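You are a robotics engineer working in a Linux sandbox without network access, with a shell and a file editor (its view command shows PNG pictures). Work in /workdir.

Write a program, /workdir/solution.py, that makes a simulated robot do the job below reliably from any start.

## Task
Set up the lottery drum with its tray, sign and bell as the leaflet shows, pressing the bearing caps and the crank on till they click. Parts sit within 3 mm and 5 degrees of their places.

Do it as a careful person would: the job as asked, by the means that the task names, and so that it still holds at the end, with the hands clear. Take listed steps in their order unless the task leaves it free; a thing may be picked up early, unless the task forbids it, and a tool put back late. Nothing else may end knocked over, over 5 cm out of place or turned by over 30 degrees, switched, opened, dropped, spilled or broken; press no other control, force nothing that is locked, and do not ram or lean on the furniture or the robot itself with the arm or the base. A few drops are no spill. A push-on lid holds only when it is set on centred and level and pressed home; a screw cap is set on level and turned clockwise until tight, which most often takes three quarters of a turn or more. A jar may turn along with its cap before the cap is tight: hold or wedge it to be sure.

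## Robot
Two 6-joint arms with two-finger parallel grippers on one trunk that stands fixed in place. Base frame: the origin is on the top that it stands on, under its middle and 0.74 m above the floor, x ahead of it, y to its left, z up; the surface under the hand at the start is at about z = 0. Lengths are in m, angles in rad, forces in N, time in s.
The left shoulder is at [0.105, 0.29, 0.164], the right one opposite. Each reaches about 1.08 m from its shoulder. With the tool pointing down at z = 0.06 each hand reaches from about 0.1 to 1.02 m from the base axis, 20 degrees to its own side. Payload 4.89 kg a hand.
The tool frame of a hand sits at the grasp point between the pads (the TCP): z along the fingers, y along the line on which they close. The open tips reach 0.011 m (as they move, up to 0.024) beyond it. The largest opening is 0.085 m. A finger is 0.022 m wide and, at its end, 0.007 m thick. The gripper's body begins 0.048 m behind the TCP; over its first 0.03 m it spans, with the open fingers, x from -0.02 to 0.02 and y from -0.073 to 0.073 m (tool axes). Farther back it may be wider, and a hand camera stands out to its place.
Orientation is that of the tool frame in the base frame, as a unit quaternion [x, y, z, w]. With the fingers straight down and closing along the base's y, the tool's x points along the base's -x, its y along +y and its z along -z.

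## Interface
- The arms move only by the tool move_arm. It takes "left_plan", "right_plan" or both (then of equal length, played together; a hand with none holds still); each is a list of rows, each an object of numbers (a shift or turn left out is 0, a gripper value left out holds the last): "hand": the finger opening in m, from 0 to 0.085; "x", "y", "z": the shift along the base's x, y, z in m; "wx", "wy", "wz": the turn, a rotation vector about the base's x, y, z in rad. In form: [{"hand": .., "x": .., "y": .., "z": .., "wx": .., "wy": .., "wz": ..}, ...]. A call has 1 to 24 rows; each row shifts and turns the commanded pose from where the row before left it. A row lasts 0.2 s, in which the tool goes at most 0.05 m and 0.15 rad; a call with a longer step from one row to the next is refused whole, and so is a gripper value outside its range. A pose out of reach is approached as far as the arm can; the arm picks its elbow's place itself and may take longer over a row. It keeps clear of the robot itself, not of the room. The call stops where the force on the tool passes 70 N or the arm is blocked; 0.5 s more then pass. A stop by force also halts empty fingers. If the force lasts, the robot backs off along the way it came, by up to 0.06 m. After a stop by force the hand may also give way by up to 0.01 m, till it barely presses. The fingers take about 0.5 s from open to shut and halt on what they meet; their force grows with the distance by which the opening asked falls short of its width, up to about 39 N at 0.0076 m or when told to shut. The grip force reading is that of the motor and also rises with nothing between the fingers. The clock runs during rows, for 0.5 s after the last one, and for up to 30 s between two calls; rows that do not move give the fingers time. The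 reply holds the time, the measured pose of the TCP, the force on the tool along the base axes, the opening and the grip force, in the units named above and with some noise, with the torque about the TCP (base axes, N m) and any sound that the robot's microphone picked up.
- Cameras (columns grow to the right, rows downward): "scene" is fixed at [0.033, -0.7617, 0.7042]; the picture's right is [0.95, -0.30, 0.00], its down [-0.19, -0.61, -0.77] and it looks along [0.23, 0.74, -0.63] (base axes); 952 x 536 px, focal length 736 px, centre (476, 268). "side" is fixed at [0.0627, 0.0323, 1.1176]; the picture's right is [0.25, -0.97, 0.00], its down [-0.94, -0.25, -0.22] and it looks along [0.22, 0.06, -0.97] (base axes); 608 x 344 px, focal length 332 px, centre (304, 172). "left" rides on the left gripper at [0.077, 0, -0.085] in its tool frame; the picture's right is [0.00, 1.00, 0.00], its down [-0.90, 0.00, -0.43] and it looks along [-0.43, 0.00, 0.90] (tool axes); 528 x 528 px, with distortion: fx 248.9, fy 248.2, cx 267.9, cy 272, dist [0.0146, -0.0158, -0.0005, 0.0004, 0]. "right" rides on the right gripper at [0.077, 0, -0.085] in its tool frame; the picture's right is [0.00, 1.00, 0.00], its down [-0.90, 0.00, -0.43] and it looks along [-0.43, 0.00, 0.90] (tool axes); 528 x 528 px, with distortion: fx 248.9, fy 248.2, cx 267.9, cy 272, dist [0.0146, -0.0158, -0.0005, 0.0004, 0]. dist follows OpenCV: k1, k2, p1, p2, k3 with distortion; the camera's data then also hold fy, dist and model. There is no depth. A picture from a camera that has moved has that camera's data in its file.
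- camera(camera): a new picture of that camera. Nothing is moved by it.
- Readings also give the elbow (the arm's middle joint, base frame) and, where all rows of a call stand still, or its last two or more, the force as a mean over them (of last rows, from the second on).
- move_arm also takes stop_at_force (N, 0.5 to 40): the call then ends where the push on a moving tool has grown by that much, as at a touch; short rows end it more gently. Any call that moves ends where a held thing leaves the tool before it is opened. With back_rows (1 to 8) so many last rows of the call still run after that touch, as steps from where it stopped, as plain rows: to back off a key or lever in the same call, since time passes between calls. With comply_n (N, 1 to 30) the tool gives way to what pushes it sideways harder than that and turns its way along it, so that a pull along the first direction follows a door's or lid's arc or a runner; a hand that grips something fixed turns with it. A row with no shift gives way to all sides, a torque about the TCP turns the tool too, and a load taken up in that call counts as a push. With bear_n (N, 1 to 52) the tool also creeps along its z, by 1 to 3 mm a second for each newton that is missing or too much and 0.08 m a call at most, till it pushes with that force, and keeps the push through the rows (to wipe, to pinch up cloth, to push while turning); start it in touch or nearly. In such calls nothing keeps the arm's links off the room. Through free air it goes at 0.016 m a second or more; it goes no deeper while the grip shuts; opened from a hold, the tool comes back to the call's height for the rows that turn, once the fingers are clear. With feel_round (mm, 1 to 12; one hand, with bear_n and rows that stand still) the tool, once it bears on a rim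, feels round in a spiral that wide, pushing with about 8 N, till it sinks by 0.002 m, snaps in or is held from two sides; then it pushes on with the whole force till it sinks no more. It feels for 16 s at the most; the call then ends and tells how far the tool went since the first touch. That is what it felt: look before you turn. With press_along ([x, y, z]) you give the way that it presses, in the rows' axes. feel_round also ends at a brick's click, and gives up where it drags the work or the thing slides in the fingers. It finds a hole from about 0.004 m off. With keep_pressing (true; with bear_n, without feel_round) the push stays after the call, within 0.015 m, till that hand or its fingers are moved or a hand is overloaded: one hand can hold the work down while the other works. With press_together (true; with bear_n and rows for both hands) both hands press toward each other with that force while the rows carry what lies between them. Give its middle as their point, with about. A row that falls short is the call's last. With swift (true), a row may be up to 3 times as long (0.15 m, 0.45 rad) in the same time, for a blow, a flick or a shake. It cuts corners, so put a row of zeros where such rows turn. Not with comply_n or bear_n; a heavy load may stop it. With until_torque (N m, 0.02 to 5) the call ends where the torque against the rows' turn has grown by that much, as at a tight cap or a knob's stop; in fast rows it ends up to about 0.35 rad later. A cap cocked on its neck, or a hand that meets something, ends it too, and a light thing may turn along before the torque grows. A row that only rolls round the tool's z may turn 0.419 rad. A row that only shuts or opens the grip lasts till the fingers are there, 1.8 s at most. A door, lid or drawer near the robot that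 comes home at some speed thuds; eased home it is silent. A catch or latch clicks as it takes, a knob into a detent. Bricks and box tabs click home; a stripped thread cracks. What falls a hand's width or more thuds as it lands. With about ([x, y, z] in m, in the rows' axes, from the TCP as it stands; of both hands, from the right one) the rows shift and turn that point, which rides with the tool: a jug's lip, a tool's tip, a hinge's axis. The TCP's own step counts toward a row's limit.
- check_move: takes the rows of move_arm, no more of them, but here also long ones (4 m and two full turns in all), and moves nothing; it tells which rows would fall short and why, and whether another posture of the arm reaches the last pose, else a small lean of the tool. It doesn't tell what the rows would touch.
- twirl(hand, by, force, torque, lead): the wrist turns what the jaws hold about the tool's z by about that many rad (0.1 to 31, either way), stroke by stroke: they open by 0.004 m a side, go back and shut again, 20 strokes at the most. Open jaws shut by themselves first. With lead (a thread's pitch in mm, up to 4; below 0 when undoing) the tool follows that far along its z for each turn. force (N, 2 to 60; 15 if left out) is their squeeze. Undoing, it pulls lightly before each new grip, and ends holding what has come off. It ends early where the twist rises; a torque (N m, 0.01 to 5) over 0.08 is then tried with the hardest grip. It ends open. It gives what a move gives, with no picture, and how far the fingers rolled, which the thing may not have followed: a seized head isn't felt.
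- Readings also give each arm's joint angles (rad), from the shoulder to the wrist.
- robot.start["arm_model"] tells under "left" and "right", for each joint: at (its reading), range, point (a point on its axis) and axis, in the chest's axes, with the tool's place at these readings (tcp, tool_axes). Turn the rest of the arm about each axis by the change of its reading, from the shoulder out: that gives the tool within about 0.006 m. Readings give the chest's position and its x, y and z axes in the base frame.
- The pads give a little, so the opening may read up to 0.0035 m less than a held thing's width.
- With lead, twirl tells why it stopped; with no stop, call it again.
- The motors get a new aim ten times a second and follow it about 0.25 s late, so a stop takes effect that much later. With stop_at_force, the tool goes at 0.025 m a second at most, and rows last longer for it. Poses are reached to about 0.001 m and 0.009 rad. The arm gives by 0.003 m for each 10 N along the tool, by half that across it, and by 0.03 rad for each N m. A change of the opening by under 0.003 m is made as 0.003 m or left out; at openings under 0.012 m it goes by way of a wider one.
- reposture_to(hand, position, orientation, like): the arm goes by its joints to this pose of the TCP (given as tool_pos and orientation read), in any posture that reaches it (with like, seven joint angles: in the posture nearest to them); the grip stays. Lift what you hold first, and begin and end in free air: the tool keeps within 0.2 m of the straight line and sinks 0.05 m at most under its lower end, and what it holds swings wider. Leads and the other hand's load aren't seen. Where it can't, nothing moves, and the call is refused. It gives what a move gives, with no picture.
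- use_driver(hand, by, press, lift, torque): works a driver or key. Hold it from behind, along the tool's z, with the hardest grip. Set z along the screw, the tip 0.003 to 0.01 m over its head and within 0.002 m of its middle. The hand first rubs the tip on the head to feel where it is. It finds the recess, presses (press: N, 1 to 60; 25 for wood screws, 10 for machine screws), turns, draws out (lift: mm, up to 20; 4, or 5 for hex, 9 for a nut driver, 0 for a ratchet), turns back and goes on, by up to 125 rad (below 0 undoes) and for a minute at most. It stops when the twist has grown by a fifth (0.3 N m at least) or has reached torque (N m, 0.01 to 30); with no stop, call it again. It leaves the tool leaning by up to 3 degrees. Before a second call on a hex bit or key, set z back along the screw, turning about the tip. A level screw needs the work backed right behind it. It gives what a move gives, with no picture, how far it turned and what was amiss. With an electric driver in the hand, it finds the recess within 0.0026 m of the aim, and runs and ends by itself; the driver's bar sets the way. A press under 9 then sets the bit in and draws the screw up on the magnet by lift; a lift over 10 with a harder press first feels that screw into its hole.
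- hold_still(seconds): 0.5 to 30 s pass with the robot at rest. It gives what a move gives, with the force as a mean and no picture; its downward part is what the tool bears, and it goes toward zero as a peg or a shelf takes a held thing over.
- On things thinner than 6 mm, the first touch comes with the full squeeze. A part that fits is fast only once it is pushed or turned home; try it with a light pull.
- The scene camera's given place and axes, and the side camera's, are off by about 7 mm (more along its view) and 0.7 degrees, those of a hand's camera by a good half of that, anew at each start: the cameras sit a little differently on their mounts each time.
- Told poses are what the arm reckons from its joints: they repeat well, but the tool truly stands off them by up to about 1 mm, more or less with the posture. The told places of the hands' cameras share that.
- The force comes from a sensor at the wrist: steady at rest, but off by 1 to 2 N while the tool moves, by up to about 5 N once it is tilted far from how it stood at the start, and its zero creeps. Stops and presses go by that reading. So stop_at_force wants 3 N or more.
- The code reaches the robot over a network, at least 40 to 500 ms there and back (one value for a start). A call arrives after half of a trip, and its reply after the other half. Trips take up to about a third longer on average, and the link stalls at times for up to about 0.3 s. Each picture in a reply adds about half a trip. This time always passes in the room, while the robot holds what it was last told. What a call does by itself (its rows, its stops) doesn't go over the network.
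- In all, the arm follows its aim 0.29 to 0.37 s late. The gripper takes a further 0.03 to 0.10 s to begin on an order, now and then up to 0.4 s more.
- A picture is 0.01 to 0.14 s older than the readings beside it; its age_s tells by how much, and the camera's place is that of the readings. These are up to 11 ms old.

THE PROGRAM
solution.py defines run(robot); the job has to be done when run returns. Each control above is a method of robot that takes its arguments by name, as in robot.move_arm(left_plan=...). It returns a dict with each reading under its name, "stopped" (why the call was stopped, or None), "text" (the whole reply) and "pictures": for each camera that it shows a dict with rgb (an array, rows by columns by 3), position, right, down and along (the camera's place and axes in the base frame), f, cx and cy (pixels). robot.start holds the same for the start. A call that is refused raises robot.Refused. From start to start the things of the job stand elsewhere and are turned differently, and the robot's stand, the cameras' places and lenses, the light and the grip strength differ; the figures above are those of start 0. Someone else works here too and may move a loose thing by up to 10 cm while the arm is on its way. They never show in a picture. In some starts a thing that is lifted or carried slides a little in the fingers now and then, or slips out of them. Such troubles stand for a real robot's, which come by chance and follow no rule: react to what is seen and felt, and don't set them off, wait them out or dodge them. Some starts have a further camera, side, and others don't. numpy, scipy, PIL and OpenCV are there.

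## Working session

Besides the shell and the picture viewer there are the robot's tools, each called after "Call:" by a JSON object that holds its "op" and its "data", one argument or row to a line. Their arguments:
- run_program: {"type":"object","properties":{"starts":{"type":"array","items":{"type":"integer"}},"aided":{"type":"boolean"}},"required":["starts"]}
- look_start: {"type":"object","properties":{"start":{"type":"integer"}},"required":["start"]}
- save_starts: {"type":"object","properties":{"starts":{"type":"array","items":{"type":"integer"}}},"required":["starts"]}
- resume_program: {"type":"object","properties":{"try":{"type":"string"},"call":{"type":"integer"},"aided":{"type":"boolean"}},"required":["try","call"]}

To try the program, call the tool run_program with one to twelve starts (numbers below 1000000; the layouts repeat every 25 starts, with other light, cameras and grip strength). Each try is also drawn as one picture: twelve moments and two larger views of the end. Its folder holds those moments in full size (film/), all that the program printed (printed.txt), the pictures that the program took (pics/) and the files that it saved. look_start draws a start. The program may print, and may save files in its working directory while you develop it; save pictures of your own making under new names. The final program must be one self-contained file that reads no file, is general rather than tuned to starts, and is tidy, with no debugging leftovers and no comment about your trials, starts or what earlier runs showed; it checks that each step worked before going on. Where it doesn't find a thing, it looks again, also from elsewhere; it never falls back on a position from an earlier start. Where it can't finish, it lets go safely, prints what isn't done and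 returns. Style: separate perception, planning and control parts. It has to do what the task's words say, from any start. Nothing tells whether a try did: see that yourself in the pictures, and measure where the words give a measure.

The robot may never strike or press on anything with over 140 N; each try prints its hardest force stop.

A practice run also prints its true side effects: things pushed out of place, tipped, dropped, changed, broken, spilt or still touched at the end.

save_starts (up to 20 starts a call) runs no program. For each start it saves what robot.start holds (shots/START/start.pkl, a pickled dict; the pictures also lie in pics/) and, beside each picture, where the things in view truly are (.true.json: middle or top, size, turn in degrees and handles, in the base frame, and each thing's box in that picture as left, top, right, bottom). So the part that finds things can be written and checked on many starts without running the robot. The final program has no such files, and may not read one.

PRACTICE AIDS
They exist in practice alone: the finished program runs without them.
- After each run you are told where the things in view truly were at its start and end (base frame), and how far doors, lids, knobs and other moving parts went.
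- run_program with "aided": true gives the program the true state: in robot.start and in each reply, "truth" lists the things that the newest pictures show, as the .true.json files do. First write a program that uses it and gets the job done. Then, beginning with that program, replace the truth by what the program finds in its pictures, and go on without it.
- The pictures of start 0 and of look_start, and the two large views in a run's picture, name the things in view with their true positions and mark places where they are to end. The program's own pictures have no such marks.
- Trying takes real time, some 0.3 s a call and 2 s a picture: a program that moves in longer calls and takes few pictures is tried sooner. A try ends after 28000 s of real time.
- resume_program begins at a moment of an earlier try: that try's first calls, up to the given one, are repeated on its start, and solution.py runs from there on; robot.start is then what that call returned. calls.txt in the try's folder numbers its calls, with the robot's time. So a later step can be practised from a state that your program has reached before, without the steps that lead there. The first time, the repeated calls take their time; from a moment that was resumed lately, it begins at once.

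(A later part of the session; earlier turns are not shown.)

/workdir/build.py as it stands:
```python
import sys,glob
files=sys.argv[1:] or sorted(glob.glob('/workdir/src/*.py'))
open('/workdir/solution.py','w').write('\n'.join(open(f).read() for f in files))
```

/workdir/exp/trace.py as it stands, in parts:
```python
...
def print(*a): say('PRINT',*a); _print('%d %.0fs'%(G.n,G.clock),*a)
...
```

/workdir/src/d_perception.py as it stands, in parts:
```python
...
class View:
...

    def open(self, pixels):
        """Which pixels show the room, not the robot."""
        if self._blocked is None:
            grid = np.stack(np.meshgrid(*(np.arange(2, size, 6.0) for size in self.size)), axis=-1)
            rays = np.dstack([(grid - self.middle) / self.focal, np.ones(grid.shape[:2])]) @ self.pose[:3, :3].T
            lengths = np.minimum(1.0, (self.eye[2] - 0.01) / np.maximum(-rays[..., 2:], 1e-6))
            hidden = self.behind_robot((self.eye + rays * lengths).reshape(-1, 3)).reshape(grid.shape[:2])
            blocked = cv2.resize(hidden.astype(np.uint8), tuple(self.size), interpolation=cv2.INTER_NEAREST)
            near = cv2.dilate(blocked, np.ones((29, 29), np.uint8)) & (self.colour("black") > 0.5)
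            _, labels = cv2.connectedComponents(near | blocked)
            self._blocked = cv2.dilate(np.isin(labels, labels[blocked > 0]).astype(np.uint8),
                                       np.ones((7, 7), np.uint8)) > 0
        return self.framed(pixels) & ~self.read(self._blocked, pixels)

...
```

```bash
cd /workdir && sed -n 612,640p solution.py; grep -n "\bunhidden\b" src/*.py; sed -i 's/def open(self, pixels)/def free(self, pixels)/; s/\(self\|view\)\.open(/\1.free(/g' src/d_perception.py; grep -n "\.free\b" src/*.py | cut -c1-160; grep -ln "\.open(" tmp/pdev.py tmp/rdev.py exp/trace.py; python build.py; python tmp/lint.py; cp solution.py solution_v2.py; md5sum solution.py
```

```text
        """Which points have a part of the robot between them and the camera."""
        eye, sights, (centres, radii) = self.eye, points - self.eye, self.balls
        shares = np.clip(sights @ (centres - eye).T / (sights ** 2).sum(axis=1)[:, None], 0, 1)
        misses = np.linalg.norm(eye + shares[..., None] * sights[:, None] - centres, axis=2)
        return self.behind(points, self.bodies) | (misses < radii).any(axis=1)

    def open(self, pixels):
        """Which pixels show the room, not the robot."""
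        if self._blocked is None:
            grid = np.stack(np.meshgrid(*(np.arange(2, size, 6.0) for size in self.size)), axis=-1)
            rays = np.dstack([(grid - self.middle) / self.focal, np.ones(grid.shape[:2])]) @ self.pose[:3, :3].T
            lengths = np.minimum(1.0, (self.eye[2] - 0.01) / np.maximum(-rays[..., 2:], 1e-6))
            hidden = self.behind_robot((self.eye + rays * lengths).reshape(-1, 3)).reshape(grid.shape[:2])
            blocked = cv2.resize(hidden.astype(np.uint8), tuple(self.size), interpolation=cv2.INTER_NEAREST)
            near = cv2.dilate(blocked, np.ones((29, 29), np.uint8)) & (self.colour("black") > 0.5)
            _, labels = cv2.connectedComponents(near | blocked)
            self._blocked = cv2.dilate(np.isin(labels, labels[blocked > 0]).astype(np.uint8),
                                       np.ones((7, 7), np.uint8)) > 0
        return self.framed(pixels) & ~self.read(self._blocked, pixels)

    def sees(self, points, others, held=False):
        """Which points are in plain sight among some things.  Those of a held part may lie right beside the fingers."""
        pixels = self.project(points)
        if held:
            return self.framed(pixels) & ~self.behind_robot(points)
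        seen = self.open(pixels)
        seen[seen] = ~self.behind(points[seen], [*others, *self.loads])
        return seen

src/d_perception.py:120:        seen = self.free(pixels)
src/d_perception.py:312:        seen = view.free(pixels)
src/d_perception.py:338:            seen = view.free(spots)
src/d_perception.py:353:    worth = [view.free(view.project(around)).mean() ** 3 / np.linalg.norm(view.eye - point) for view in views]
src/d_perception.py:434:    mask = view.free(np.dstack(np.meshgrid(*map(np.arange, view.size)))).astype(np.uint8)
src/d_perception.py:538:            level, seen = view.read(view.tones[..., 2], pixels), view.free(pixels)
src/d_perception.py:563:        if unit(place(inverse(face), view.eye) - HATCH.mean(axis=0))[2] > 0.3 and view.free(np.vstack(patches)).all():
lines 2846 long []
unused globals set()
unused methods set()
unused attrs set()
unused local anyhow {'target', 'tool', 'hand'}
unused local goes_on {'tool', 'hand'}
[]
ab1a77aaa2198ee70dc728b8886ed667  solution.py
```

Call:
{"op": "run_program", "data": {
  "starts": [24,121,37,38,39,40,41,42,43,44,45,47]
}}

```text
start 24: the program ran to its end; ended at 1442 s after 873 calls; force stops 0; side effects: none; picture: runs/036_start24/film.png
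truly, at the start (base frame, m): lottery drum base middle [0.366, 0.048, 0.016], turned 12.0 degrees; drum post middle [0.414, 0.379, 0.074], turned 22.0 degrees; drum post middle [0.435, 0.328, 0.074], turned 22.0 degrees; lottery drum middle [0.435, -0.168, 0.069], turned 91.0 degrees; ball tray middle [0.148, 0.039, 0.01], turned 137.0 degrees; hand bell middle [0.298, -0.279, 0.048], turned 13.0 degrees; prize sign middle [0.394, 0.43, 0.06], turned 22.0 degrees; bearing cap middle [0.273, 0.326, 0.011], turned 154.0 degrees; bearing cap middle [0.206, 0.252, 0.011], turned -43.0 degrees; drum crank middle [0.275, -0.171, 0.011], turned 169.0 degrees; lottery drum leaflet middle [0.625, 0.068, 0.133], turned -83.0 degrees; post rack middle [0.414, 0.379, 0.012], turned -68.0 degrees
truly, at the end (base frame, m): lottery drum base middle [0.366, 0.048, 0.016], turned 12.0 degrees; drum post middle [0.397, 0.09, 0.072], turned 102.0 degrees; drum post middle [0.32, 0.074, 0.072], turned 102.0 degrees; lottery drum middle [0.367, 0.084, 0.117], turned 103.0 degrees; ball tray middle [0.381, -0.025, 0.027], turned -168.0 degrees; hand bell middle [0.297, -0.037, 0.07], turned 37.0 degrees; prize sign middle [0.272, 0.069, 0.058], turned 12.0 degrees; bearing cap middle [0.397, 0.09, 0.139], turned 101.0 degrees; bearing cap middle [0.32, 0.074, 0.139], turned -78.0 degrees; drum crank middle [0.437, 0.098, 0.094], turned -81.0 degrees
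cap 1: it did not go into its seat.
cap 2: the cap 2 is not where it was.
The lottery drum is set up.

start 121: the program ran to its end; ended at 1312 s after 688 calls; force stops 0; side effects: none; picture: runs/036_start121/film.png
truly, at the start (base frame, m): lottery drum base middle [0.217, -0.074, 0.016], turned -22.0 degrees; drum post middle [0.362, 0.161, 0.074], turned -11.0 degrees; drum post middle [0.352, 0.107, 0.074], turned -11.0 degrees; lottery drum middle [0.284, -0.336, 0.069], turned 83.0 degrees; ball tray middle [0.212, 0.275, 0.01], turned -81.0 degrees; hand bell middle [0.014, -0.308, 0.048], turned 51.0 degrees; prize sign middle [0.372, 0.215, 0.06], turned -11.0 degrees; bearing cap middle [-0.043, 0.089, 0.011], turned 32.0 degrees; bearing cap middle [0.27, 0.178, 0.011], turned 89.0 degrees; drum crank middle [0.146, -0.293, 0.011], turned -165.0 degrees; post rack middle [0.362, 0.161, 0.012], turned -101.0 degrees; lottery drum leaflet middle [0.51, -0.109, 0.133], turned -95.0 degrees; stand shelf middle [0.263, -0.622, 0.021], turned -96.0 degrees; stand shelf middle [0.178, -0.613, 0.021], turned -96.0 degrees; shelf rest middle [0.178, -0.613, 0.007], turned -96.0 degrees
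truly, at the end (base frame, m): lottery drum base middle [0.217, -0.074, 0.016], turned -22.0 degrees; drum post middle [0.266, -0.056, 0.072], turned 67.0 degrees; drum post middle [0.194, -0.026, 0.072], turned 68.0 degrees; lottery drum middle [0.238, -0.045, 0.117], turned 68.0 degrees; ball tray middle [0.189, -0.142, 0.027], turned -22.0 degrees; hand bell middle [0.112, -0.104, 0.07], turned -41.0 degrees; prize sign middle [0.151, -0.003, 0.058], turned -22.0 degrees; bearing cap middle [0.266, -0.056, 0.139], turned 67.0 degrees; bearing cap middle [0.194, -0.026, 0.139], turned -112.0 degrees; drum crank middle [0.304, -0.072, 0.094], turned 68.0 degrees
The lottery drum is set up.

start 37: the program ran to its end; ended at 835 s after 459 calls; force stops 0; side effects: none; picture: runs/036_start37/film.png
truly, at the start (base frame, m): lottery drum base middle [0.357, 0.019, 0.016], turned 10.0 degrees; drum post middle [0.253, 0.307, 0.074], turned 17.0 degrees; drum post middle [0.269, 0.254, 0.074], turned 17.0 degrees; lottery drum middle [0.438, -0.228, 0.069], turned 100.0 degrees; ball tray middle [0.039, 0.149, 0.01], turned -66.0 degrees; hand bell middle [0.219, -0.304, 0.048], turned 163.0 degrees; prize sign middle [0.237, 0.36, 0.06], turned 17.0 degrees; bearing cap middle [0.173, 0.021, 0.011], turned 3.0 degrees; bearing cap middle [0.166, 0.227, 0.011], turned 95.0 degrees; drum crank middle [0.167, -0.184, 0.011], turned 162.0 degrees; post rack middle [0.253, 0.307, 0.012], turned -73.0 degrees; lottery drum leaflet middle [0.595, 0.092, 0.133], turned -79.0 degrees
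truly, at the end (base frame, m): lottery drum base middle [0.357, 0.019, 0.016], turned 10.0 degrees; drum post middle [0.39, 0.06, 0.072], turned 100.0 degrees; drum post middle [0.313, 0.046, 0.072], turned 100.0 degrees; lottery drum middle [0.361, 0.056, 0.117], turned -80.0 degrees; ball tray middle [0.37, -0.054, 0.027], turned 10.0 degrees; hand bell middle [0.286, -0.062, 0.07], turned -163.0 degrees; prize sign middle [0.264, 0.041, 0.058], turned -170.0 degrees; bearing cap middle [0.313, 0.046, 0.139], turned -80.0 degrees; bearing cap middle [0.39, 0.06, 0.139], turned 100.0 degrees; drum crank middle [0.431, 0.068, 0.094], turned -81.0 degrees
The lottery drum is set up.

start 38: the program ran to its end; ended at 1088 s after 524 calls; force stops 0; side effects: none; picture: runs/036_start38/film.png
truly, at the start (base frame, m): lottery drum base middle [0.342, 0.016, 0.016], turned -70.0 degrees; drum post middle [0.279, 0.31, 0.074], turned 40.0 degrees; drum post middle [0.315, 0.268, 0.074], turned 40.0 degrees; lottery drum middle [0.451, -0.202, 0.069], turned 90.0 degrees; ball tray middle [0.094, 0.078, 0.01], turned 21.0 degrees; hand bell middle [0.161, -0.168, 0.048], turned -72.0 degrees; prize sign middle [0.244, 0.352, 0.06], turned 40.0 degrees; bearing cap middle [0.253, 0.173, 0.011], turned 81.0 degrees; bearing cap middle [0.112, 0.15, 0.011], turned 82.0 degrees; drum crank middle [0.282, -0.185, 0.011], turned -165.0 degrees; stand shelf middle [0.534, -0.472, 0.021], turned -76.0 degrees; post rack middle [0.279, 0.31, 0.012], turned -50.0 degrees; stand shelf middle [0.452, -0.492, 0.021], turned -76.0 degrees; shelf rest middle [0.452, -0.492, 0.007], turned -76.0 degrees; stand shelf middle [0.369, -0.512, 0.021],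 turned -76.0 degrees
truly, at the end (base frame, m): lottery drum base middle [0.342, 0.016, 0.016], turned -70.0 degrees; drum post middle [0.389, -0.009, 0.072], turned 20.0 degrees; drum post middle [0.361, 0.065, 0.072], turned 20.0 degrees; lottery drum middle [0.378, 0.021, 0.117], turned 24.0 degrees; ball tray middle [0.273, -0.009, 0.027], turned 110.0 degrees; hand bell middle [0.248, 0.073, 0.07], turned -53.0 degrees; prize sign middle [0.349, 0.112, 0.058], turned 110.0 degrees; bearing cap middle [0.389, -0.009, 0.139], turned 20.0 degrees; bearing cap middle [0.361, 0.066, 0.139], turned -160.0 degrees; drum crank middle [0.403, -0.046, 0.094], turned 27.0 degrees
The lottery drum is set up.

start 39: the program ran to its end; ended at 2173 s after 1000 calls; force stops 0; side effects: none; picture: runs/036_start39/film.png
truly, at the start (base frame, m): lottery drum base middle [0.294, -0.062, 0.016], turned 75.0 degrees; drum post middle [0.416, 0.229, 0.074], turned -6.0 degrees; drum post middle [0.41, 0.174, 0.074], turned -6.0 degrees; lottery drum middle [0.314, -0.285, 0.069], turned 86.0 degrees; ball tray middle [0.071, 0.2, 0.01], turned -144.0 degrees; hand bell middle [0.303, -0.403, 0.048], turned 20.0 degrees; prize sign middle [0.421, 0.284, 0.06], turned -6.0 degrees; bearing cap middle [0.252, 0.208, 0.011], turned -114.0 degrees; bearing cap middle [0.11, 0.063, 0.011], turned 38.0 degrees; drum crank middle [0.094, -0.15, 0.011], turned -180.0 degrees; lottery drum leaflet middle [0.546, -0.134, 0.133], turned -93.0 degrees; post rack middle [0.416, 0.229, 0.012], turned -96.0 degrees; stand shelf middle [0.3, -0.586, 0.021], turned -95.0 degrees
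truly, at the end (base frame, m): lottery drum base middle [0.294, -0.062, 0.016], turned 75.0 degrees; drum post middle [0.271, -0.015, 0.072], turned -15.0 degrees; drum post middle [0.25, -0.09, 0.072], turned -15.0 degrees; lottery drum middle [0.264, -0.044, 0.117], turned 166.0 degrees; ball tray middle [0.366, -0.081, 0.027], turned -105.0 degrees; hand bell middle [0.338, -0.161, 0.07], turned 16.0 degrees; prize sign middle [0.231, -0.135, 0.058], turned 75.0 degrees; bearing cap middle [0.271, -0.015, 0.139], turned -15.0 degrees; bearing cap middle [0.25, -0.091, 0.139], turned 164.0 degrees; drum crank middle [0.283, 0.025, 0.094], turned -17.0 degrees
post 1: it did not go into its seat.
post 1: the hand lost its hold.
The post 1 slipped out of the left hand.
post 1: the left hand has no room to slide it.
cap 1: the hand lost its hold.
The cap 1 slipped out of the right hand.
bell: the bell is not where it was.
The lottery drum is set up.

start 40: the program ran to its end; ended at 1850 s after 1017 calls; force stops 0; side effects: none; picture: runs/036_start40/film.png
truly, at the start (base frame, m): lottery drum base middle [0.305, 0.108, 0.016], turned -159.0 degrees; drum post middle [0.24, 0.342, 0.074], turned -2.0 degrees; drum post middle [0.237, 0.287, 0.074], turned -2.0 degrees; lottery drum middle [0.398, -0.178, 0.069], turned 93.0 degrees; ball tray middle [0.118, -0.01, 0.01], turned 9.0 degrees; hand bell middle [0.24, -0.267, 0.048], turned 140.0 degrees; prize sign middle [0.242, 0.397, 0.06], turned -2.0 degrees; bearing cap middle [0.013, 0.286, 0.011], turned 127.0 degrees; bearing cap middle [0.064, 0.073, 0.011], turned -80.0 degrees; drum crank middle [0.154, -0.128, 0.011], turned -140.0 degrees; post rack middle [0.24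, 0.342, 0.012], turned -92.0 degrees; lottery drum leaflet middle [0.558, 0.123, 0.133], turned -80.0 degrees
truly, at the end (base frame, m): lottery drum base middle [0.305, 0.108, 0.016], turned -159.0 degrees; drum post middle [0.281, 0.061, 0.072], turned -69.0 degrees; drum post middle [0.354, 0.089, 0.072], turned -69.0 degrees; lottery drum middle [0.31, 0.073, 0.117], turned -56.0 degrees; ball tray middle [0.279, 0.177, 0.027], turned 21.0 degrees; hand bell middle [0.359, 0.203, 0.07], turned 106.0 degrees; prize sign middle [0.401, 0.103, 0.058], turned -159.0 degrees; bearing cap middle [0.355, 0.09, 0.139], turned -69.0 degrees; bearing cap middle [0.281, 0.061, 0.139], turned 111.0 degrees; drum crank middle [0.243, 0.048, 0.094], turned 109.0 degrees
cap 1: the left hand was stopped on its way down.
cap 1: it did not go into its seat.
crank: the hand lost its hold.
The crank slipped out of the left hand.
sign: the hand lost its hold.
The sign slipped out of the right hand.
sign: the hand lost its hold.
The sign slipped out of the right hand.
The lottery drum is set up.

start 41: the program ran to its end; ended at 968 s after 582 calls; force stops 0; side effects: none; picture: runs/036_start41/film.png
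truly, at the start (base frame, m): lottery drum base middle [0.223, 0.016, 0.016], turned -179.0 degrees; drum post middle [0.408, 0.293, 0.074], turned -4.0 degrees; drum post middle [0.405, 0.238, 0.074], turned -4.0 degrees; lottery drum middle [0.417, -0.267, 0.069], turned 86.0 degrees; ball tray middle [0.423, 0.044, 0.01], turned 147.0 degrees; hand bell middle [0.186, -0.271, 0.048], turned -51.0 degrees; prize sign middle [0.412, 0.347, 0.06], turned -4.0 degrees; bearing cap middle [0.43, 0.148, 0.011], turned -135.0 degrees; bearing cap middle [0.281, 0.3, 0.011], turned -52.0 degrees; drum crank middle [0.152, -0.169, 0.011], turned -170.0 degrees; lottery drum leaflet middle [0.606, -0.028, 0.133], turned -85.0 degrees; post rack middle [0.408, 0.293, 0.012], turned -94.0 degrees
truly, at the end (base frame, m): lottery drum base middle [0.223, 0.015, 0.016], turned -179.0 degrees; drum post middle [0.184, -0.02, 0.072], turned -89.0 degrees; drum post middle [0.263, -0.019, 0.072], turned -89.0 degrees; lottery drum middle [0.214, -0.019, 0.117], turned -89.0 degrees; ball tray middle [0.221, 0.089, 0.027], turned -179.0 degrees; hand bell middle [0.308, 0.084, 0.07], turned -32.0 degrees; prize sign middle [0.311, -0.023, 0.058], turned -179.0 degrees; bearing cap middle [0.262, -0.019, 0.139], turned -89.0 degrees; bearing cap middle [0.185, -0.02, 0.139], turned 91.0 degrees; drum crank middle [0.143, -0.02, 0.094], turned 89.0 degrees
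The lottery drum is set up.

start 42: the program ran to its end; ended at 857 s after 490 calls; force stops 0; side effects: none; picture: runs/036_start42/film.png
truly, at the start (base frame, m): lottery drum base middle [0.32, -0.027, 0.016], turned -112.0 degrees; drum post middle [0.358, 0.254, 0.074], turned 1.0 degrees; drum post middle [0.359, 0.199, 0.074], turned 1.0 degrees; lottery drum middle [0.443, -0.286, 0.069], turned 93.0 degrees; ball tray middle [0.26, 0.185, 0.01], turned 83.0 degrees; hand bell middle [0.11, -0.236, 0.048], turned 151.0 degrees; prize sign middle [0.357, 0.309, 0.06], turned 1.0 degrees; bearing cap middle [0.233, 0.351, 0.011], turned 138.0 degrees; bearing cap middle [0.167, 0.222, 0.011], turned -147.0 degrees; drum crank middle [0.257, -0.285, 0.011], turned 156.0 degrees; lottery drum leaflet middle [0.632, -0.064, 0.133], turned -86.0 degrees; post rack middle [0.358, 0.254, 0.012], turned -89.0 degrees; stand shelf middle [0.468, -0.55, 0.021], turned -85.0 degrees
truly, at the end (base frame, m): lottery drum base middle [0.32, -0.027, 0.016], turned -112.0 degrees; drum post middle [0.338, -0.077, 0.072], turned -22.0 degrees; drum post middle [0.368, -0.004, 0.072], turned -22.0 degrees; lottery drum middle [0.35, -0.048, 0.117], turned 158.0 degrees; ball tray middle [0.251, 0.001, 0.027], turned 68.0 degrees; hand bell middle [0.291, 0.077, 0.07], turned 153.0 degrees; prize sign middle [0.392, 0.038, 0.058], turned -112.0 degrees; bearing cap middle [0.338, -0.077, 0.139], turned -22.0 degrees; bearing cap middle [0.368, -0.004, 0.139], turned -22.0 degrees; drum crank middle [0.322, -0.113, 0.094], turned 158.0 degrees
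crank: it is not between the fingers.
The lottery drum is set up.

start 43: the program ran to its end; ended at 961 s after 554 calls; force stops 0; side effects: none; picture: runs/036_start43/film.png
truly, at the start (base frame, m): lottery drum base middle [0.348, -0.058, 0.016], turned -95.0 degrees; drum post middle [0.424, 0.225, 0.074], turned -10.0 degrees; drum post middle [0.414, 0.171, 0.074], turned -10.0 degrees; lottery drum middle [0.391, -0.323, 0.069], turned 86.0 degrees; ball tray middle [0.3, 0.179, 0.01], turned -146.0 degrees; hand bell middle [0.189, -0.352, 0.048], turned 138.0 degrees; prize sign middle [0.434, 0.279, 0.06], turned -10.0 degrees; bearing cap middle [0.145, -0.026, 0.011], turned -58.0 degrees; bearing cap middle [0.184, 0.195, 0.011], turned -176.0 degrees; drum crank middle [0.153, -0.115, 0.011], turned 163.0 degrees; lottery drum leaflet middle [0.612, -0.057, 0.133], turned -98.0 degrees; post rack middle [0.424, 0.225, 0.012], turned -100.0 degrees
truly, at the end (base frame, m): lottery drum base middle [0.348, -0.058, 0.016], turned -95.0 degrees; drum post middle [0.38, -0.1, 0.072], turned -5.0 degrees; drum post middle [0.387, -0.022, 0.072], turned -5.0 degrees; lottery drum middle [0.383, -0.069, 0.117], turned -3.0 degrees; ball tray middle [0.275, -0.051, 0.027], turned -95.0 degrees; hand bell middle [0.287, 0.032, 0.07], turned 175.0 degrees; prize sign middle [0.396, 0.026, 0.058], turned -95.0 degrees; bearing cap middle [0.38, -0.1, 0.139], turned 175.0 degrees; bearing cap middle [0.387, -0.022, 0.139], turned -5.0 degrees; drum crank middle [0.377, -0.14, 0.094], turned -3.0 degrees
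The lottery drum is set up.

start 44: the program ran to its end; ended at 1255 s after 696 calls; force stops 0; side effects: none; picture: runs/036_start44/film.png
truly, at the start (base frame, m): lottery drum base middle [0.297, -0.035, 0.016], turned 167.0 degrees; drum post middle [0.376, 0.233, 0.074], turned -34.0 degrees; drum post middle [0.345, 0.188, 0.074], turned -34.0 degrees; lottery drum middle [0.391, -0.293, 0.069], turned 91.0 degrees; ball tray middle [0.158, 0.225, 0.01], turned 97.0 degrees; hand bell middle [0.361, -0.401, 0.048], turned 148.0 degrees; prize sign middle [0.407, 0.279, 0.06], turned -34.0 degrees; bearing cap middle [0.539, 0.247, 0.011], turned 127.0 degrees; bearing cap middle [0.236, 0.206, 0.011], turned -169.0 degrees; drum crank middle [0.214, -0.267, 0.011], turned 163.0 degrees; lottery drum leaflet middle [0.607, -0.094, 0.133], turned -94.0 degrees; post rack middle [0.376, 0.233, 0.012], turned -124.0 degrees
truly, at the end (base frame, m): lottery drum base middle [0.297, -0.035, 0.016], turned 167.0 degrees; drum post middle [0.252, -0.061, 0.072], turned -102.0 degrees; drum post middle [0.328, -0.078, 0.072], turned -102.0 degrees; lottery drum middle [0.281, -0.068, 0.117], turned 77.0 degrees; ball tray middle [0.313, 0.037, 0.027], turned 167.0 degrees; hand bell middle [0.395, 0.013, 0.07], turned 138.0 degrees; prize sign middle [0.374, -0.094, 0.058], turned -12.0 degrees; bearing cap middle [0.328, -0.078, 0.139], turned 78.0 degrees; bearing cap middle [0.252, -0.061, 0.139], turned 78.0 degrees; drum crank middle [0.212, -0.053, 0.094], turned -100.0 degrees
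cap 1: it did not go into its seat.
The lottery drum is set up.

start 45: the program ran to its end; ended at 1022 s after 506 calls; force stops 0; side effects: none; picture: runs/036_start45/film.png
truly, at the start (base frame, m): lottery drum base middle [0.327, 0.193, 0.016], turned -178.0 degrees; drum post middle [0.418, 0.488, 0.074], turned -6.0 degrees; drum post middle [0.412, 0.433, 0.074], turned -6.0 degrees; lottery drum middle [0.479, -0.011, 0.069], turned 86.0 degrees; ball tray middle [0.225, 0.371, 0.01], turned -136.0 degrees; hand bell middle [0.211, -0.102, 0.048], turned -169.0 degrees; prize sign middle [0.423, 0.542, 0.06], turned -6.0 degrees; bearing cap middle [0.139, 0.547, 0.011], turned -14.0 degrees; bearing cap middle [0.352, 0.337, 0.011], turned 172.0 degrees; drum crank middle [0.177, 0.011, 0.011], turned -174.0 degrees; post rack middle [0.418, 0.488, 0.012], turned -96.0 degrees; lottery drum leaflet middle [0.604, 0.288, 0.133], turned -86.0 degrees
truly, at the end (base frame, m): lottery drum base middle [0.327, 0.193, 0.016], turned -178.0 degrees; drum post middle [0.29, 0.157, 0.072], turned -88.0 degrees; drum post middle [0.368, 0.16, 0.072], turned -88.0 degrees; lottery drum middle [0.321, 0.158, 0.117], turned -85.0 degrees; ball tray middle [0.325, 0.267, 0.027], turned -178.0 degrees; hand bell middle [0.409, 0.265, 0.07], turned 151.0 degrees; prize sign middle [0.417, 0.154, 0.058], turned 2.0 degrees; bearing cap middle [0.29, 0.157, 0.139], turned 92.0 degrees; bearing cap middle [0.368, 0.16, 0.139], turned -88.0 degrees; drum crank middle [0.249, 0.156, 0.094], turned 90.0 degrees
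The lottery drum is set up.

start 47: the program ran to its end; ended at 1025 s after 580 calls; force stops 0; side effects: none; picture: runs/036_start47/film.png
truly, at the start (base frame, m): lottery drum base middle [0.348, -0.029, 0.016], turned 25.0 degrees; drum post middle [0.456, 0.237, 0.074], turned -6.0 degrees; drum post middle [0.451, 0.183, 0.074], turned -6.0 degrees; lottery drum middle [0.436, -0.272, 0.069], turned 90.0 degrees; ball tray middle [0.296, 0.284, 0.01], turned 38.0 degrees; hand bell middle [0.267, -0.387, 0.048], turned 56.0 degrees; prize sign middle [0.461, 0.292, 0.06], turned -6.0 degrees; bearing cap middle [0.578, 0.198, 0.011], turned -97.0 degrees; bearing cap middle [0.354, 0.174, 0.011], turned -172.0 degrees; drum crank middle [0.275, -0.246, 0.011], turned 164.0 degrees; lottery drum leaflet middle [0.635, -0.074, 0.133], turned -91.0 degrees; post rack middle [0.456, 0.237, 0.012], turned -96.0 degrees
truly, at the end (base frame, m): lottery drum base middle [0.348, -0.029, 0.016], turned 25.0 degrees; drum post middle [0.368, 0.02, 0.072], turned -65.0 degrees; drum post middle [0.297, -0.014, 0.072], turned -65.0 degrees; lottery drum middle [0.34, 0.006, 0.117], turned 138.0 degrees; ball tray middle [0.379, -0.096, 0.027], turned 25.0 degrees; hand bell middle [0.301, -0.127, 0.07], turned 24.0 degrees; prize sign middle [0.25, -0.028, 0.058], turned 25.0 degrees; bearing cap middle [0.296, -0.015, 0.139], turned -64.0 degrees; bearing cap middle [0.368, 0.02, 0.139], turned 116.0 degrees; drum crank middle [0.404, 0.037, 0.094], turned 130.0 degrees
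The lottery drum is set up.
```

```bash
cd /workdir; ls runs/036_start24 | head; head -c 1500 runs/036_start24/calls.txt; ls tmp | grep -i -E "end|check|verif"; cat runs/036_start24/printed.txt
```

```text
calls.txt
film
film.png
pics
printed.txt
solution.py
1 2.5 s move_arm
2 2.5 s camera
3 2.6 s camera
4 2.9 s check_move
5 4.6 s move_arm
6 4.7 s camera
7 6.0 s check_move
8 7.3 s move_arm
9 7.4 s camera
10 7.7 s check_move
11 11.0 s move_arm
12 11.1 s camera
13 14.5 s check_move
14 16.6 s move_arm
15 16.7 s check_move
16 19.6 s move_arm
17 19.7 s camera
18 19.8 s check_move
19 23.9 s move_arm
20 24.0 s camera
21 24.1 s check_move
22 28.2 s move_arm
23 28.3 s camera
24 29.0 s check_move
25 33.3 s move_arm
26 33.4 s check_move
27 36.7 s move_arm
28 36.8 s check_move
29 40.1 s move_arm
30 40.2 s camera
31 40.3 s check_move
32 44.5 s move_arm
33 44.5 s camera
34 44.6 s check_move
35 48.8 s move_arm
36 48.8 s camera
37 78.9 s check_move
38 84.4 s move_arm
39 88.0 s move_arm
40 88.0 s camera
41 91.0 s move_arm
42 91.0 s camera
43 92.7 s move_arm
44 95.2 s move_arm
45 96.3 s move_arm
46 97.5 s move_arm
47 98.6 s move_arm
48 98.6 s camera
49 100.0 s move_arm
50 101.2 s move_arm
51 102.9 s move_arm
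52 103.1 s check_move
53 107.2 s move_arm
54 107.3 s camera
55 113.3 s move_arm
56 115.8 s move_arm
57 115.9 s camera
58 118.2 s move_arm
59 119.5 s move_arm
60 120.6 s move_arm
61 121.7 s move_arm
62 122.9 s move_arm
63 127.9 s move_arm
64 129.2 s move_arm
65 131.1 s move_arm
66 131.2 s camera
67 131.7 s check_move
68 135.3 s move_arm
69 135.3 s camera
70 138.2 s move_arm
71 138.3 s camera
72 139.9 s move_arm
73 142.5 s move_arm
74 143.6 s move_arm
75 144.7 s move_arm
76 145.8 s move_arm
77 145.9 s camera
78 147.5 s move_arm
79 148.6 s move_acap 1: it did not go into its seat.
cap 2: the cap 2 is not where it was.
The lottery drum is set up.
```

View /workdir/runs/036_start47/film.png

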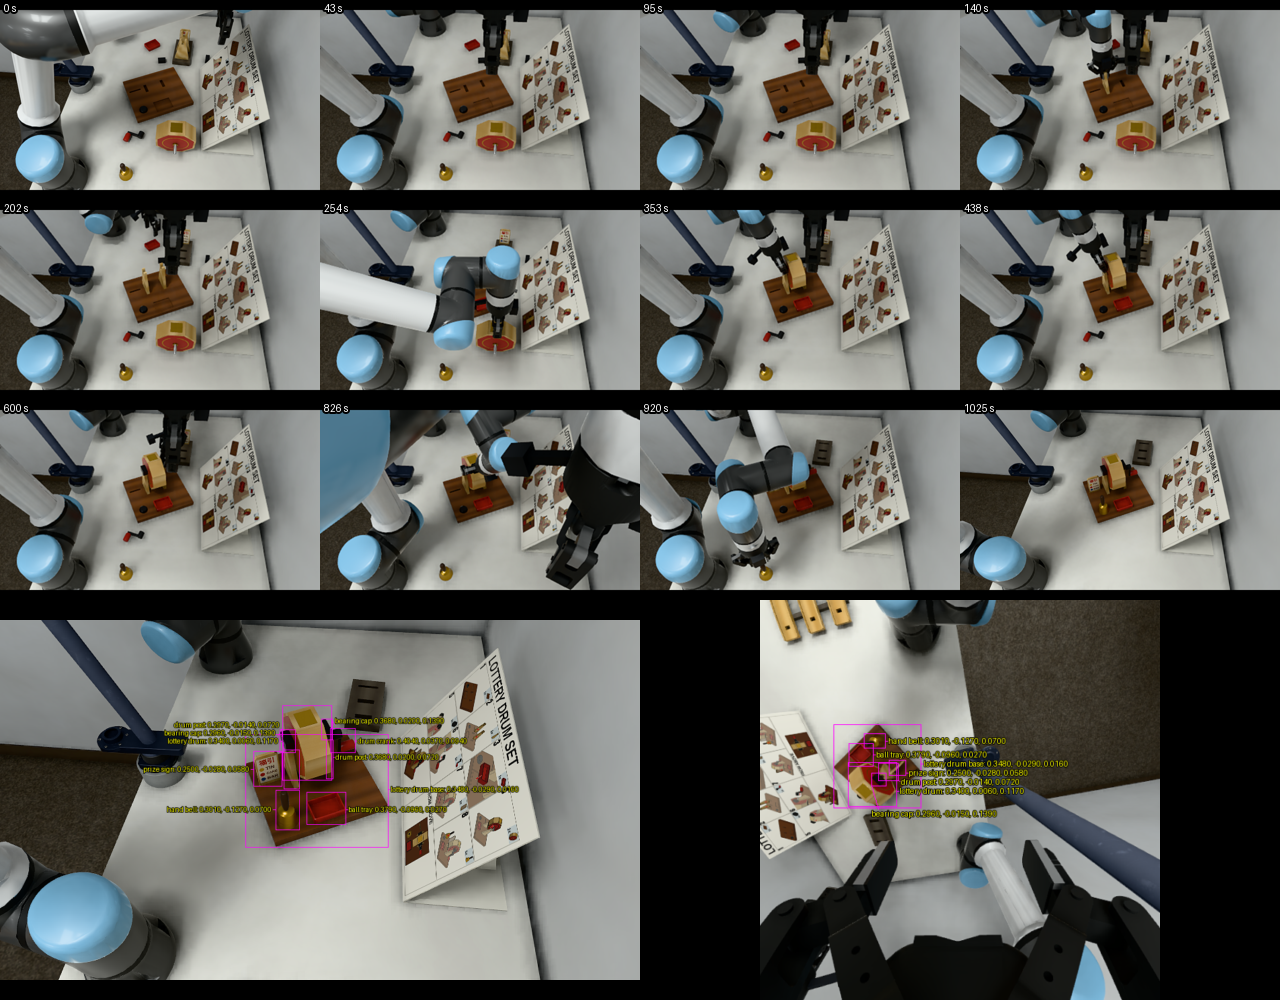

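```bash
cd /workdir && cat > tmp/ends.py <<'E'
import numpy as np,sys
# per line: start, then x y z yaw (mm, deg) of base post post drum tray bell sign cap cap crank
NAMES='post post drum tray bell sign cap cap crank'.split()
W={'post':(39,35,72,90),'drum':(9,35,117,None),'tray':(0,-74,27,0),'bell':(-85,-68,70,None),'sign':(-88,40,58,0),'cap':(39,35,139,90),'crank':(80,35,94,None)}
for l in sys.stdin:
    v=list(map(float,l.split()))
    if not v: continue
    s,v=int(v[0]),np.reshape(v[1:],(10,4)); a=np.radians(v[0,3]); R=np.array([[np.cos(a),np.sin(a)],[-np.sin(a),np.cos(a)]]); o=[]
    for n,p in zip(NAMES,v[1:]):
        q=np.r_[R@(p[:2]-v[0,:2]),p[2]]
        if n in('post','cap'): q[0]=abs(q[0])
        e=np.linalg.norm(q-W[n][:3]); o.append('%s %.1f'%(n,e)+('' if W[n][3] is None else '/%d°'%abs((p[3]-v[0,3]-W[n][3]+90)%180-90)))
    print(s,*o)
E
python tmp/ends.py <<'E'
24 366 48 16 12 397 90 72 102 320 74 72 102 367 84 117 103 381 -25 27 -168 297 -37 70 37 272 69 58 12 397 90 139 101 320 74 139 -78 437 98 94 -81
121 217 -74 16 -22 266 -56 72 67 194 -26 72 68 238 -45 117 68 189 -142 27 -22 112 -104 70 -41 151 -3 58 -22 266 -56 139 67 194 -26 139 -112 304 -72 94 68
37 357 19 16 10 390 60 72 100 313 46 72 100 361 56 117 -80 370 -54 27 10 286 -62 70 -163 264 41 58 -170 313 46 139 -80 390 60 139 100 431 68 94 -81
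38 342 16 16 -70 389 -9 72 20 361 65 72 20 378 21 117 24 273 -9 27 110 248 73 70 -53 349 112 58 110 389 -9 139 20 361 66 139 -160 403 -46 94 27
39 294 -62 16 75 271 -15 72 -15 250 -90 72 -15 264 -44 117 166 366 -81 27 -105 338 -161 70 16 231 -135 58 75 271 -15 139 -15 250 -91 139 164 283 25 94 -17
40 305 108 16 -159 281 61 72 -69 354 89 72 -69 310 73 117 -56 279 177 27 21 359 203 70 106 401 103 58 -159 355 90 139 -69 281 61 139 111 243 48 94 109
41 223 15 16 -179 184 -20 72 -89 263 -19 72 -89 214 -19 117 -89 221 89 27 -179 308 84 70 -32 311 -23 58 -179 262 -19 139 -89 185 -20 139 91 143 -20 94 89
42 320 -27 16 -112 338 -77 72 -22 368 -4 72 -22 350 -48 117 158 251 1 27 68 291 77 70 153 392 38 58 -112 338 -77 139 -22 368 -4 139 -22 322 -113 94 158
43 348 -58 16 -95 380 -100 72 -5 387 -22 72 -5 383 -69 117 -3 275 -51 27 -95 287 32 70 175 396 26 58 -95 380 -100 139 175 387 -22 139 -5 377 -140 94 -3
44 297 -35 16 167 252 -61 72 -102 328 -78 72 -102 281 -68 117 77 313 37 27 167 395 13 70 138 374 -94 58 -12 328 -78 139 78 252 -61 139 78 212 -53 94 -100
45 327 193 16 -178 290 157 72 -88 368 160 72 -88 321 158 117 -85 325 267 27 -178 409 265 70 151 417 154 58 2 290 157 139 92 368 160 139 -88 249 156 94 90
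47 348 -29 16 25 368 20 72 -65 297 -14 72 -65 340 6 117 138 379 -96 27 25 301 -127 70 24 250 -28 58 25 296 -15 139 -64 368 20 139 116 404 37 94 130
E
for s in 24 40 44 39; do echo "== $s"; python - $s <<'E'
import sys,itertools
L=[l.split() for l in open('/workdir/runs/036_start%s/calls.txt'%sys.argv[1])]
for k,g in itertools.groupby(L,lambda l:l[3]):
    g=list(g)
    if k=='move_arm' and len(g)>14: print(g[0][0],g[-1][0],g[0][1],len(g),end=' | ')
print()
E
done; ls runs/036_start24/pics | grep png | tr '\n' ' ' | cut -c1-900; cat runs/036_start24/pics/020*.json
```

```text
24 post 0.4/0° post 0.6/0° drum 0.5 tray 0.7/0° bell 0.8 sign 0.4/0° cap 0.4/1° cap 0.6/0° crank 0.9
121 post 0.3/1° post 0.9/0° drum 0.5 tray 0.7/0° bell 1.4 sign 1.1/0° cap 0.3/1° cap 0.9/0° crank 0.6
37 post 0.7/0° post 0.8/0° drum 1.6 tray 0.2/0° bell 1.2 sign 2.2/0° cap 0.8/0° cap 0.7/0° crank 1.4
38 post 0.8/0° post 0.7/0° drum 1.5 tray 0.6/0° bell 1.1 sign 0.6/0° cap 0.8/0° cap 1.5/0° crank 1.4
39 post 0.8/0° post 0.6/0° drum 1.5 tray 0.5/0° bell 0.8 sign 2.3/0° cap 0.8/0° cap 0.4/1° crank 2.2
40 post 0.4/0° post 0.3/0° drum 1.2 tray 0.5/0° bell 1.4 sign 0.9/0° cap 1.3/0° cap 0.4/0° crank 1.4
41 post 0.9/0° post 0.5/0° drum 1.3 tray 0.7/0° bell 1.3 sign 0.8/0° cap 0.7/0° cap 0.8/0° crank 1.5
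42 post 0.7/0° post 0.9/0° drum 1.0 tray 0.5/0° bell 2.2 sign 2.5/0° cap 0.7/0° cap 0.9/0° crank 1.4
43 post 0.5/0° post 0.8/0° drum 1.4 tray 0.9/0° bell 0.9 sign 0.5/0° cap 0.5/0° cap 0.8/0° crank 1.3
44 post 1.1/1° post 0.9/1° drum 1.1 tray 0.7/0° bell 0.9 sign 0.3/1° cap 0.9/1° cap 1.1/1° crank 2.1
45 post 0.8/0° post 1.0/0° drum 1.8 tray 0.6/0° bell 1.2 sign 2.2/0° cap 0.8/0° cap 1.0/0° crank 1.1
47 post 1.0/0° post 0.9/0° drum 1.5 tray 0.3/0° bell 1.4 sign 2.4/0° cap 2.2/1° cap 1.0/1° crank 1.8
== 24
186 342 327.2 157 | 399 416 694.4 18 | 473 492 829.8 20 | 557 588 971.1 32 | 736 754 1236.0 19 | 
== 40
207 364 403.3 158 | 439 460 786.4 22 | 637 672 1129.0 36 | 
== 44
189 348 365.4 160 | 525 556 984.8 32 | 
== 39
58 158 134.4 101 | 821 854 1862.0 34 | 
000_left.png 000_right.png 000_scene.png 000_side.png 002_left.png 003_right.png 006_right.png 010_right.png 014_right.png 020_right.png 024_right.png 027_right.png 036_left.png 040_left.png 043_left.png 049_left.png 052_left.png 059_left.png 066_left.png 070_left.png 081_left.png 085_left.png 087_left.png 094_left.png 101_left.png 105_left.png 115_left.png 120_left.png 124_left.png 130_left.png 139_left.png 143_left.png 153_left.png 158_right.png 161_right.png 167_right.png 176_right.png 178_right.png 189_right.png 195_right.png 198_right.png 205_right.png 213_right.png 216_right.png 387_right.png 390_right.png 397_right.png 401_right.png 404_right.png 407_right.png 411_right.png 415_right.png 419_right.png 425_left.png 428_left.png 434_left.png 440_left.png 443_left.png 475_right.png 477_right.png 482_right.png 486_right.png 493_right.png 497_right.png 502_left.png 505_left.png 512_lef
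{"position": [0.3379, 0.1114, 0.3538], "right": [0.9174, 0.3981, 0.0046], "down": [0.357, -0.8275, 0.4333], "along": [0.1763, -0.3958, -0.9013], "f": 248.9, "cx": 267.9, "cy": 272.0, "fy": 248.2, "dist": [0.0146, -0.0158, -0.0005, 0.0004, 0], "model": "radial", "age_s": 0.034}
```

```bash
cd /workdir && cat > tmp/pics.py <<'E'
import sys,glob,os,cv2,numpy as np
def table(r,s):
    d='/workdir/runs/%03d_start%d'%(r,s); calls=[int(l.split()[0]) for l in open(d+'/calls.txt') if l.split()[3]=='camera']
    fs=sorted((f for f in glob.glob(d+'/pics/*.png') if not os.path.basename(f).startswith('000')),key=lambda f:int(os.path.basename(f).split('_')[0]))
    assert len(fs)==len(calls),(len(fs),len(calls)); return dict(zip(calls,fs))
if __name__=='__main__':
    tiles=[]; crop=os.environ.get('CROP')
    for a in sys.argv[1:]:
        r,s,*ns=map(int,a.split(':')); T=table(r,s)
        for n in ns:
            k=min(T,key=lambda k:abs(k-n)); im=cv2.imread(T[k])
            if crop: im=im[210:470,138:398]; im=(255*(im/255)**0.6).astype(np.uint8)
            im=cv2.resize(im,(440,440),interpolation=cv2.INTER_AREA); cv2.putText(im,'%d %d %s'%(s,k,os.path.basename(T[k])),(5,20),0,0.6,(0,0,255),2); tiles.append(im)
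    tiles+=[tiles[0]*0]*(-len(tiles)%4)
    cv2.imwrite('/workdir/tmp/o.png',np.vstack([np.hstack(tiles[i:i+4]) for i in range(0,len(tiles),4)]))
E
python - <<'E'
import sys; sys.path.insert(0,'/workdir/tmp')
from pics import table
for s in (24,40,44): print(s,[k for k in table(36,s) if 150<k<440])
E
CROP=1 python tmp/pics.py 36:24:176:182:185:398 36:40:186:200:206:438 36:44:179:185:188:404
```

```text
24 [151, 161, 166, 169, 175, 183, 185, 345, 348, 355, 358, 361, 364, 368, 372, 376, 381, 384, 390, 396, 398, 429, 431, 436]
40 [155, 161, 163, 173, 180, 182, 186, 198, 204, 206, 370, 373, 380, 383, 386, 389, 393, 397, 401, 408, 414, 419, 422, 428, 436, 438]
44 [154, 156, 166, 171, 174, 180, 186, 188, 353, 356, 363, 366, 369, 374, 378, 382, 388, 393, 396, 402, 408, 410, 430, 433, 437]
```

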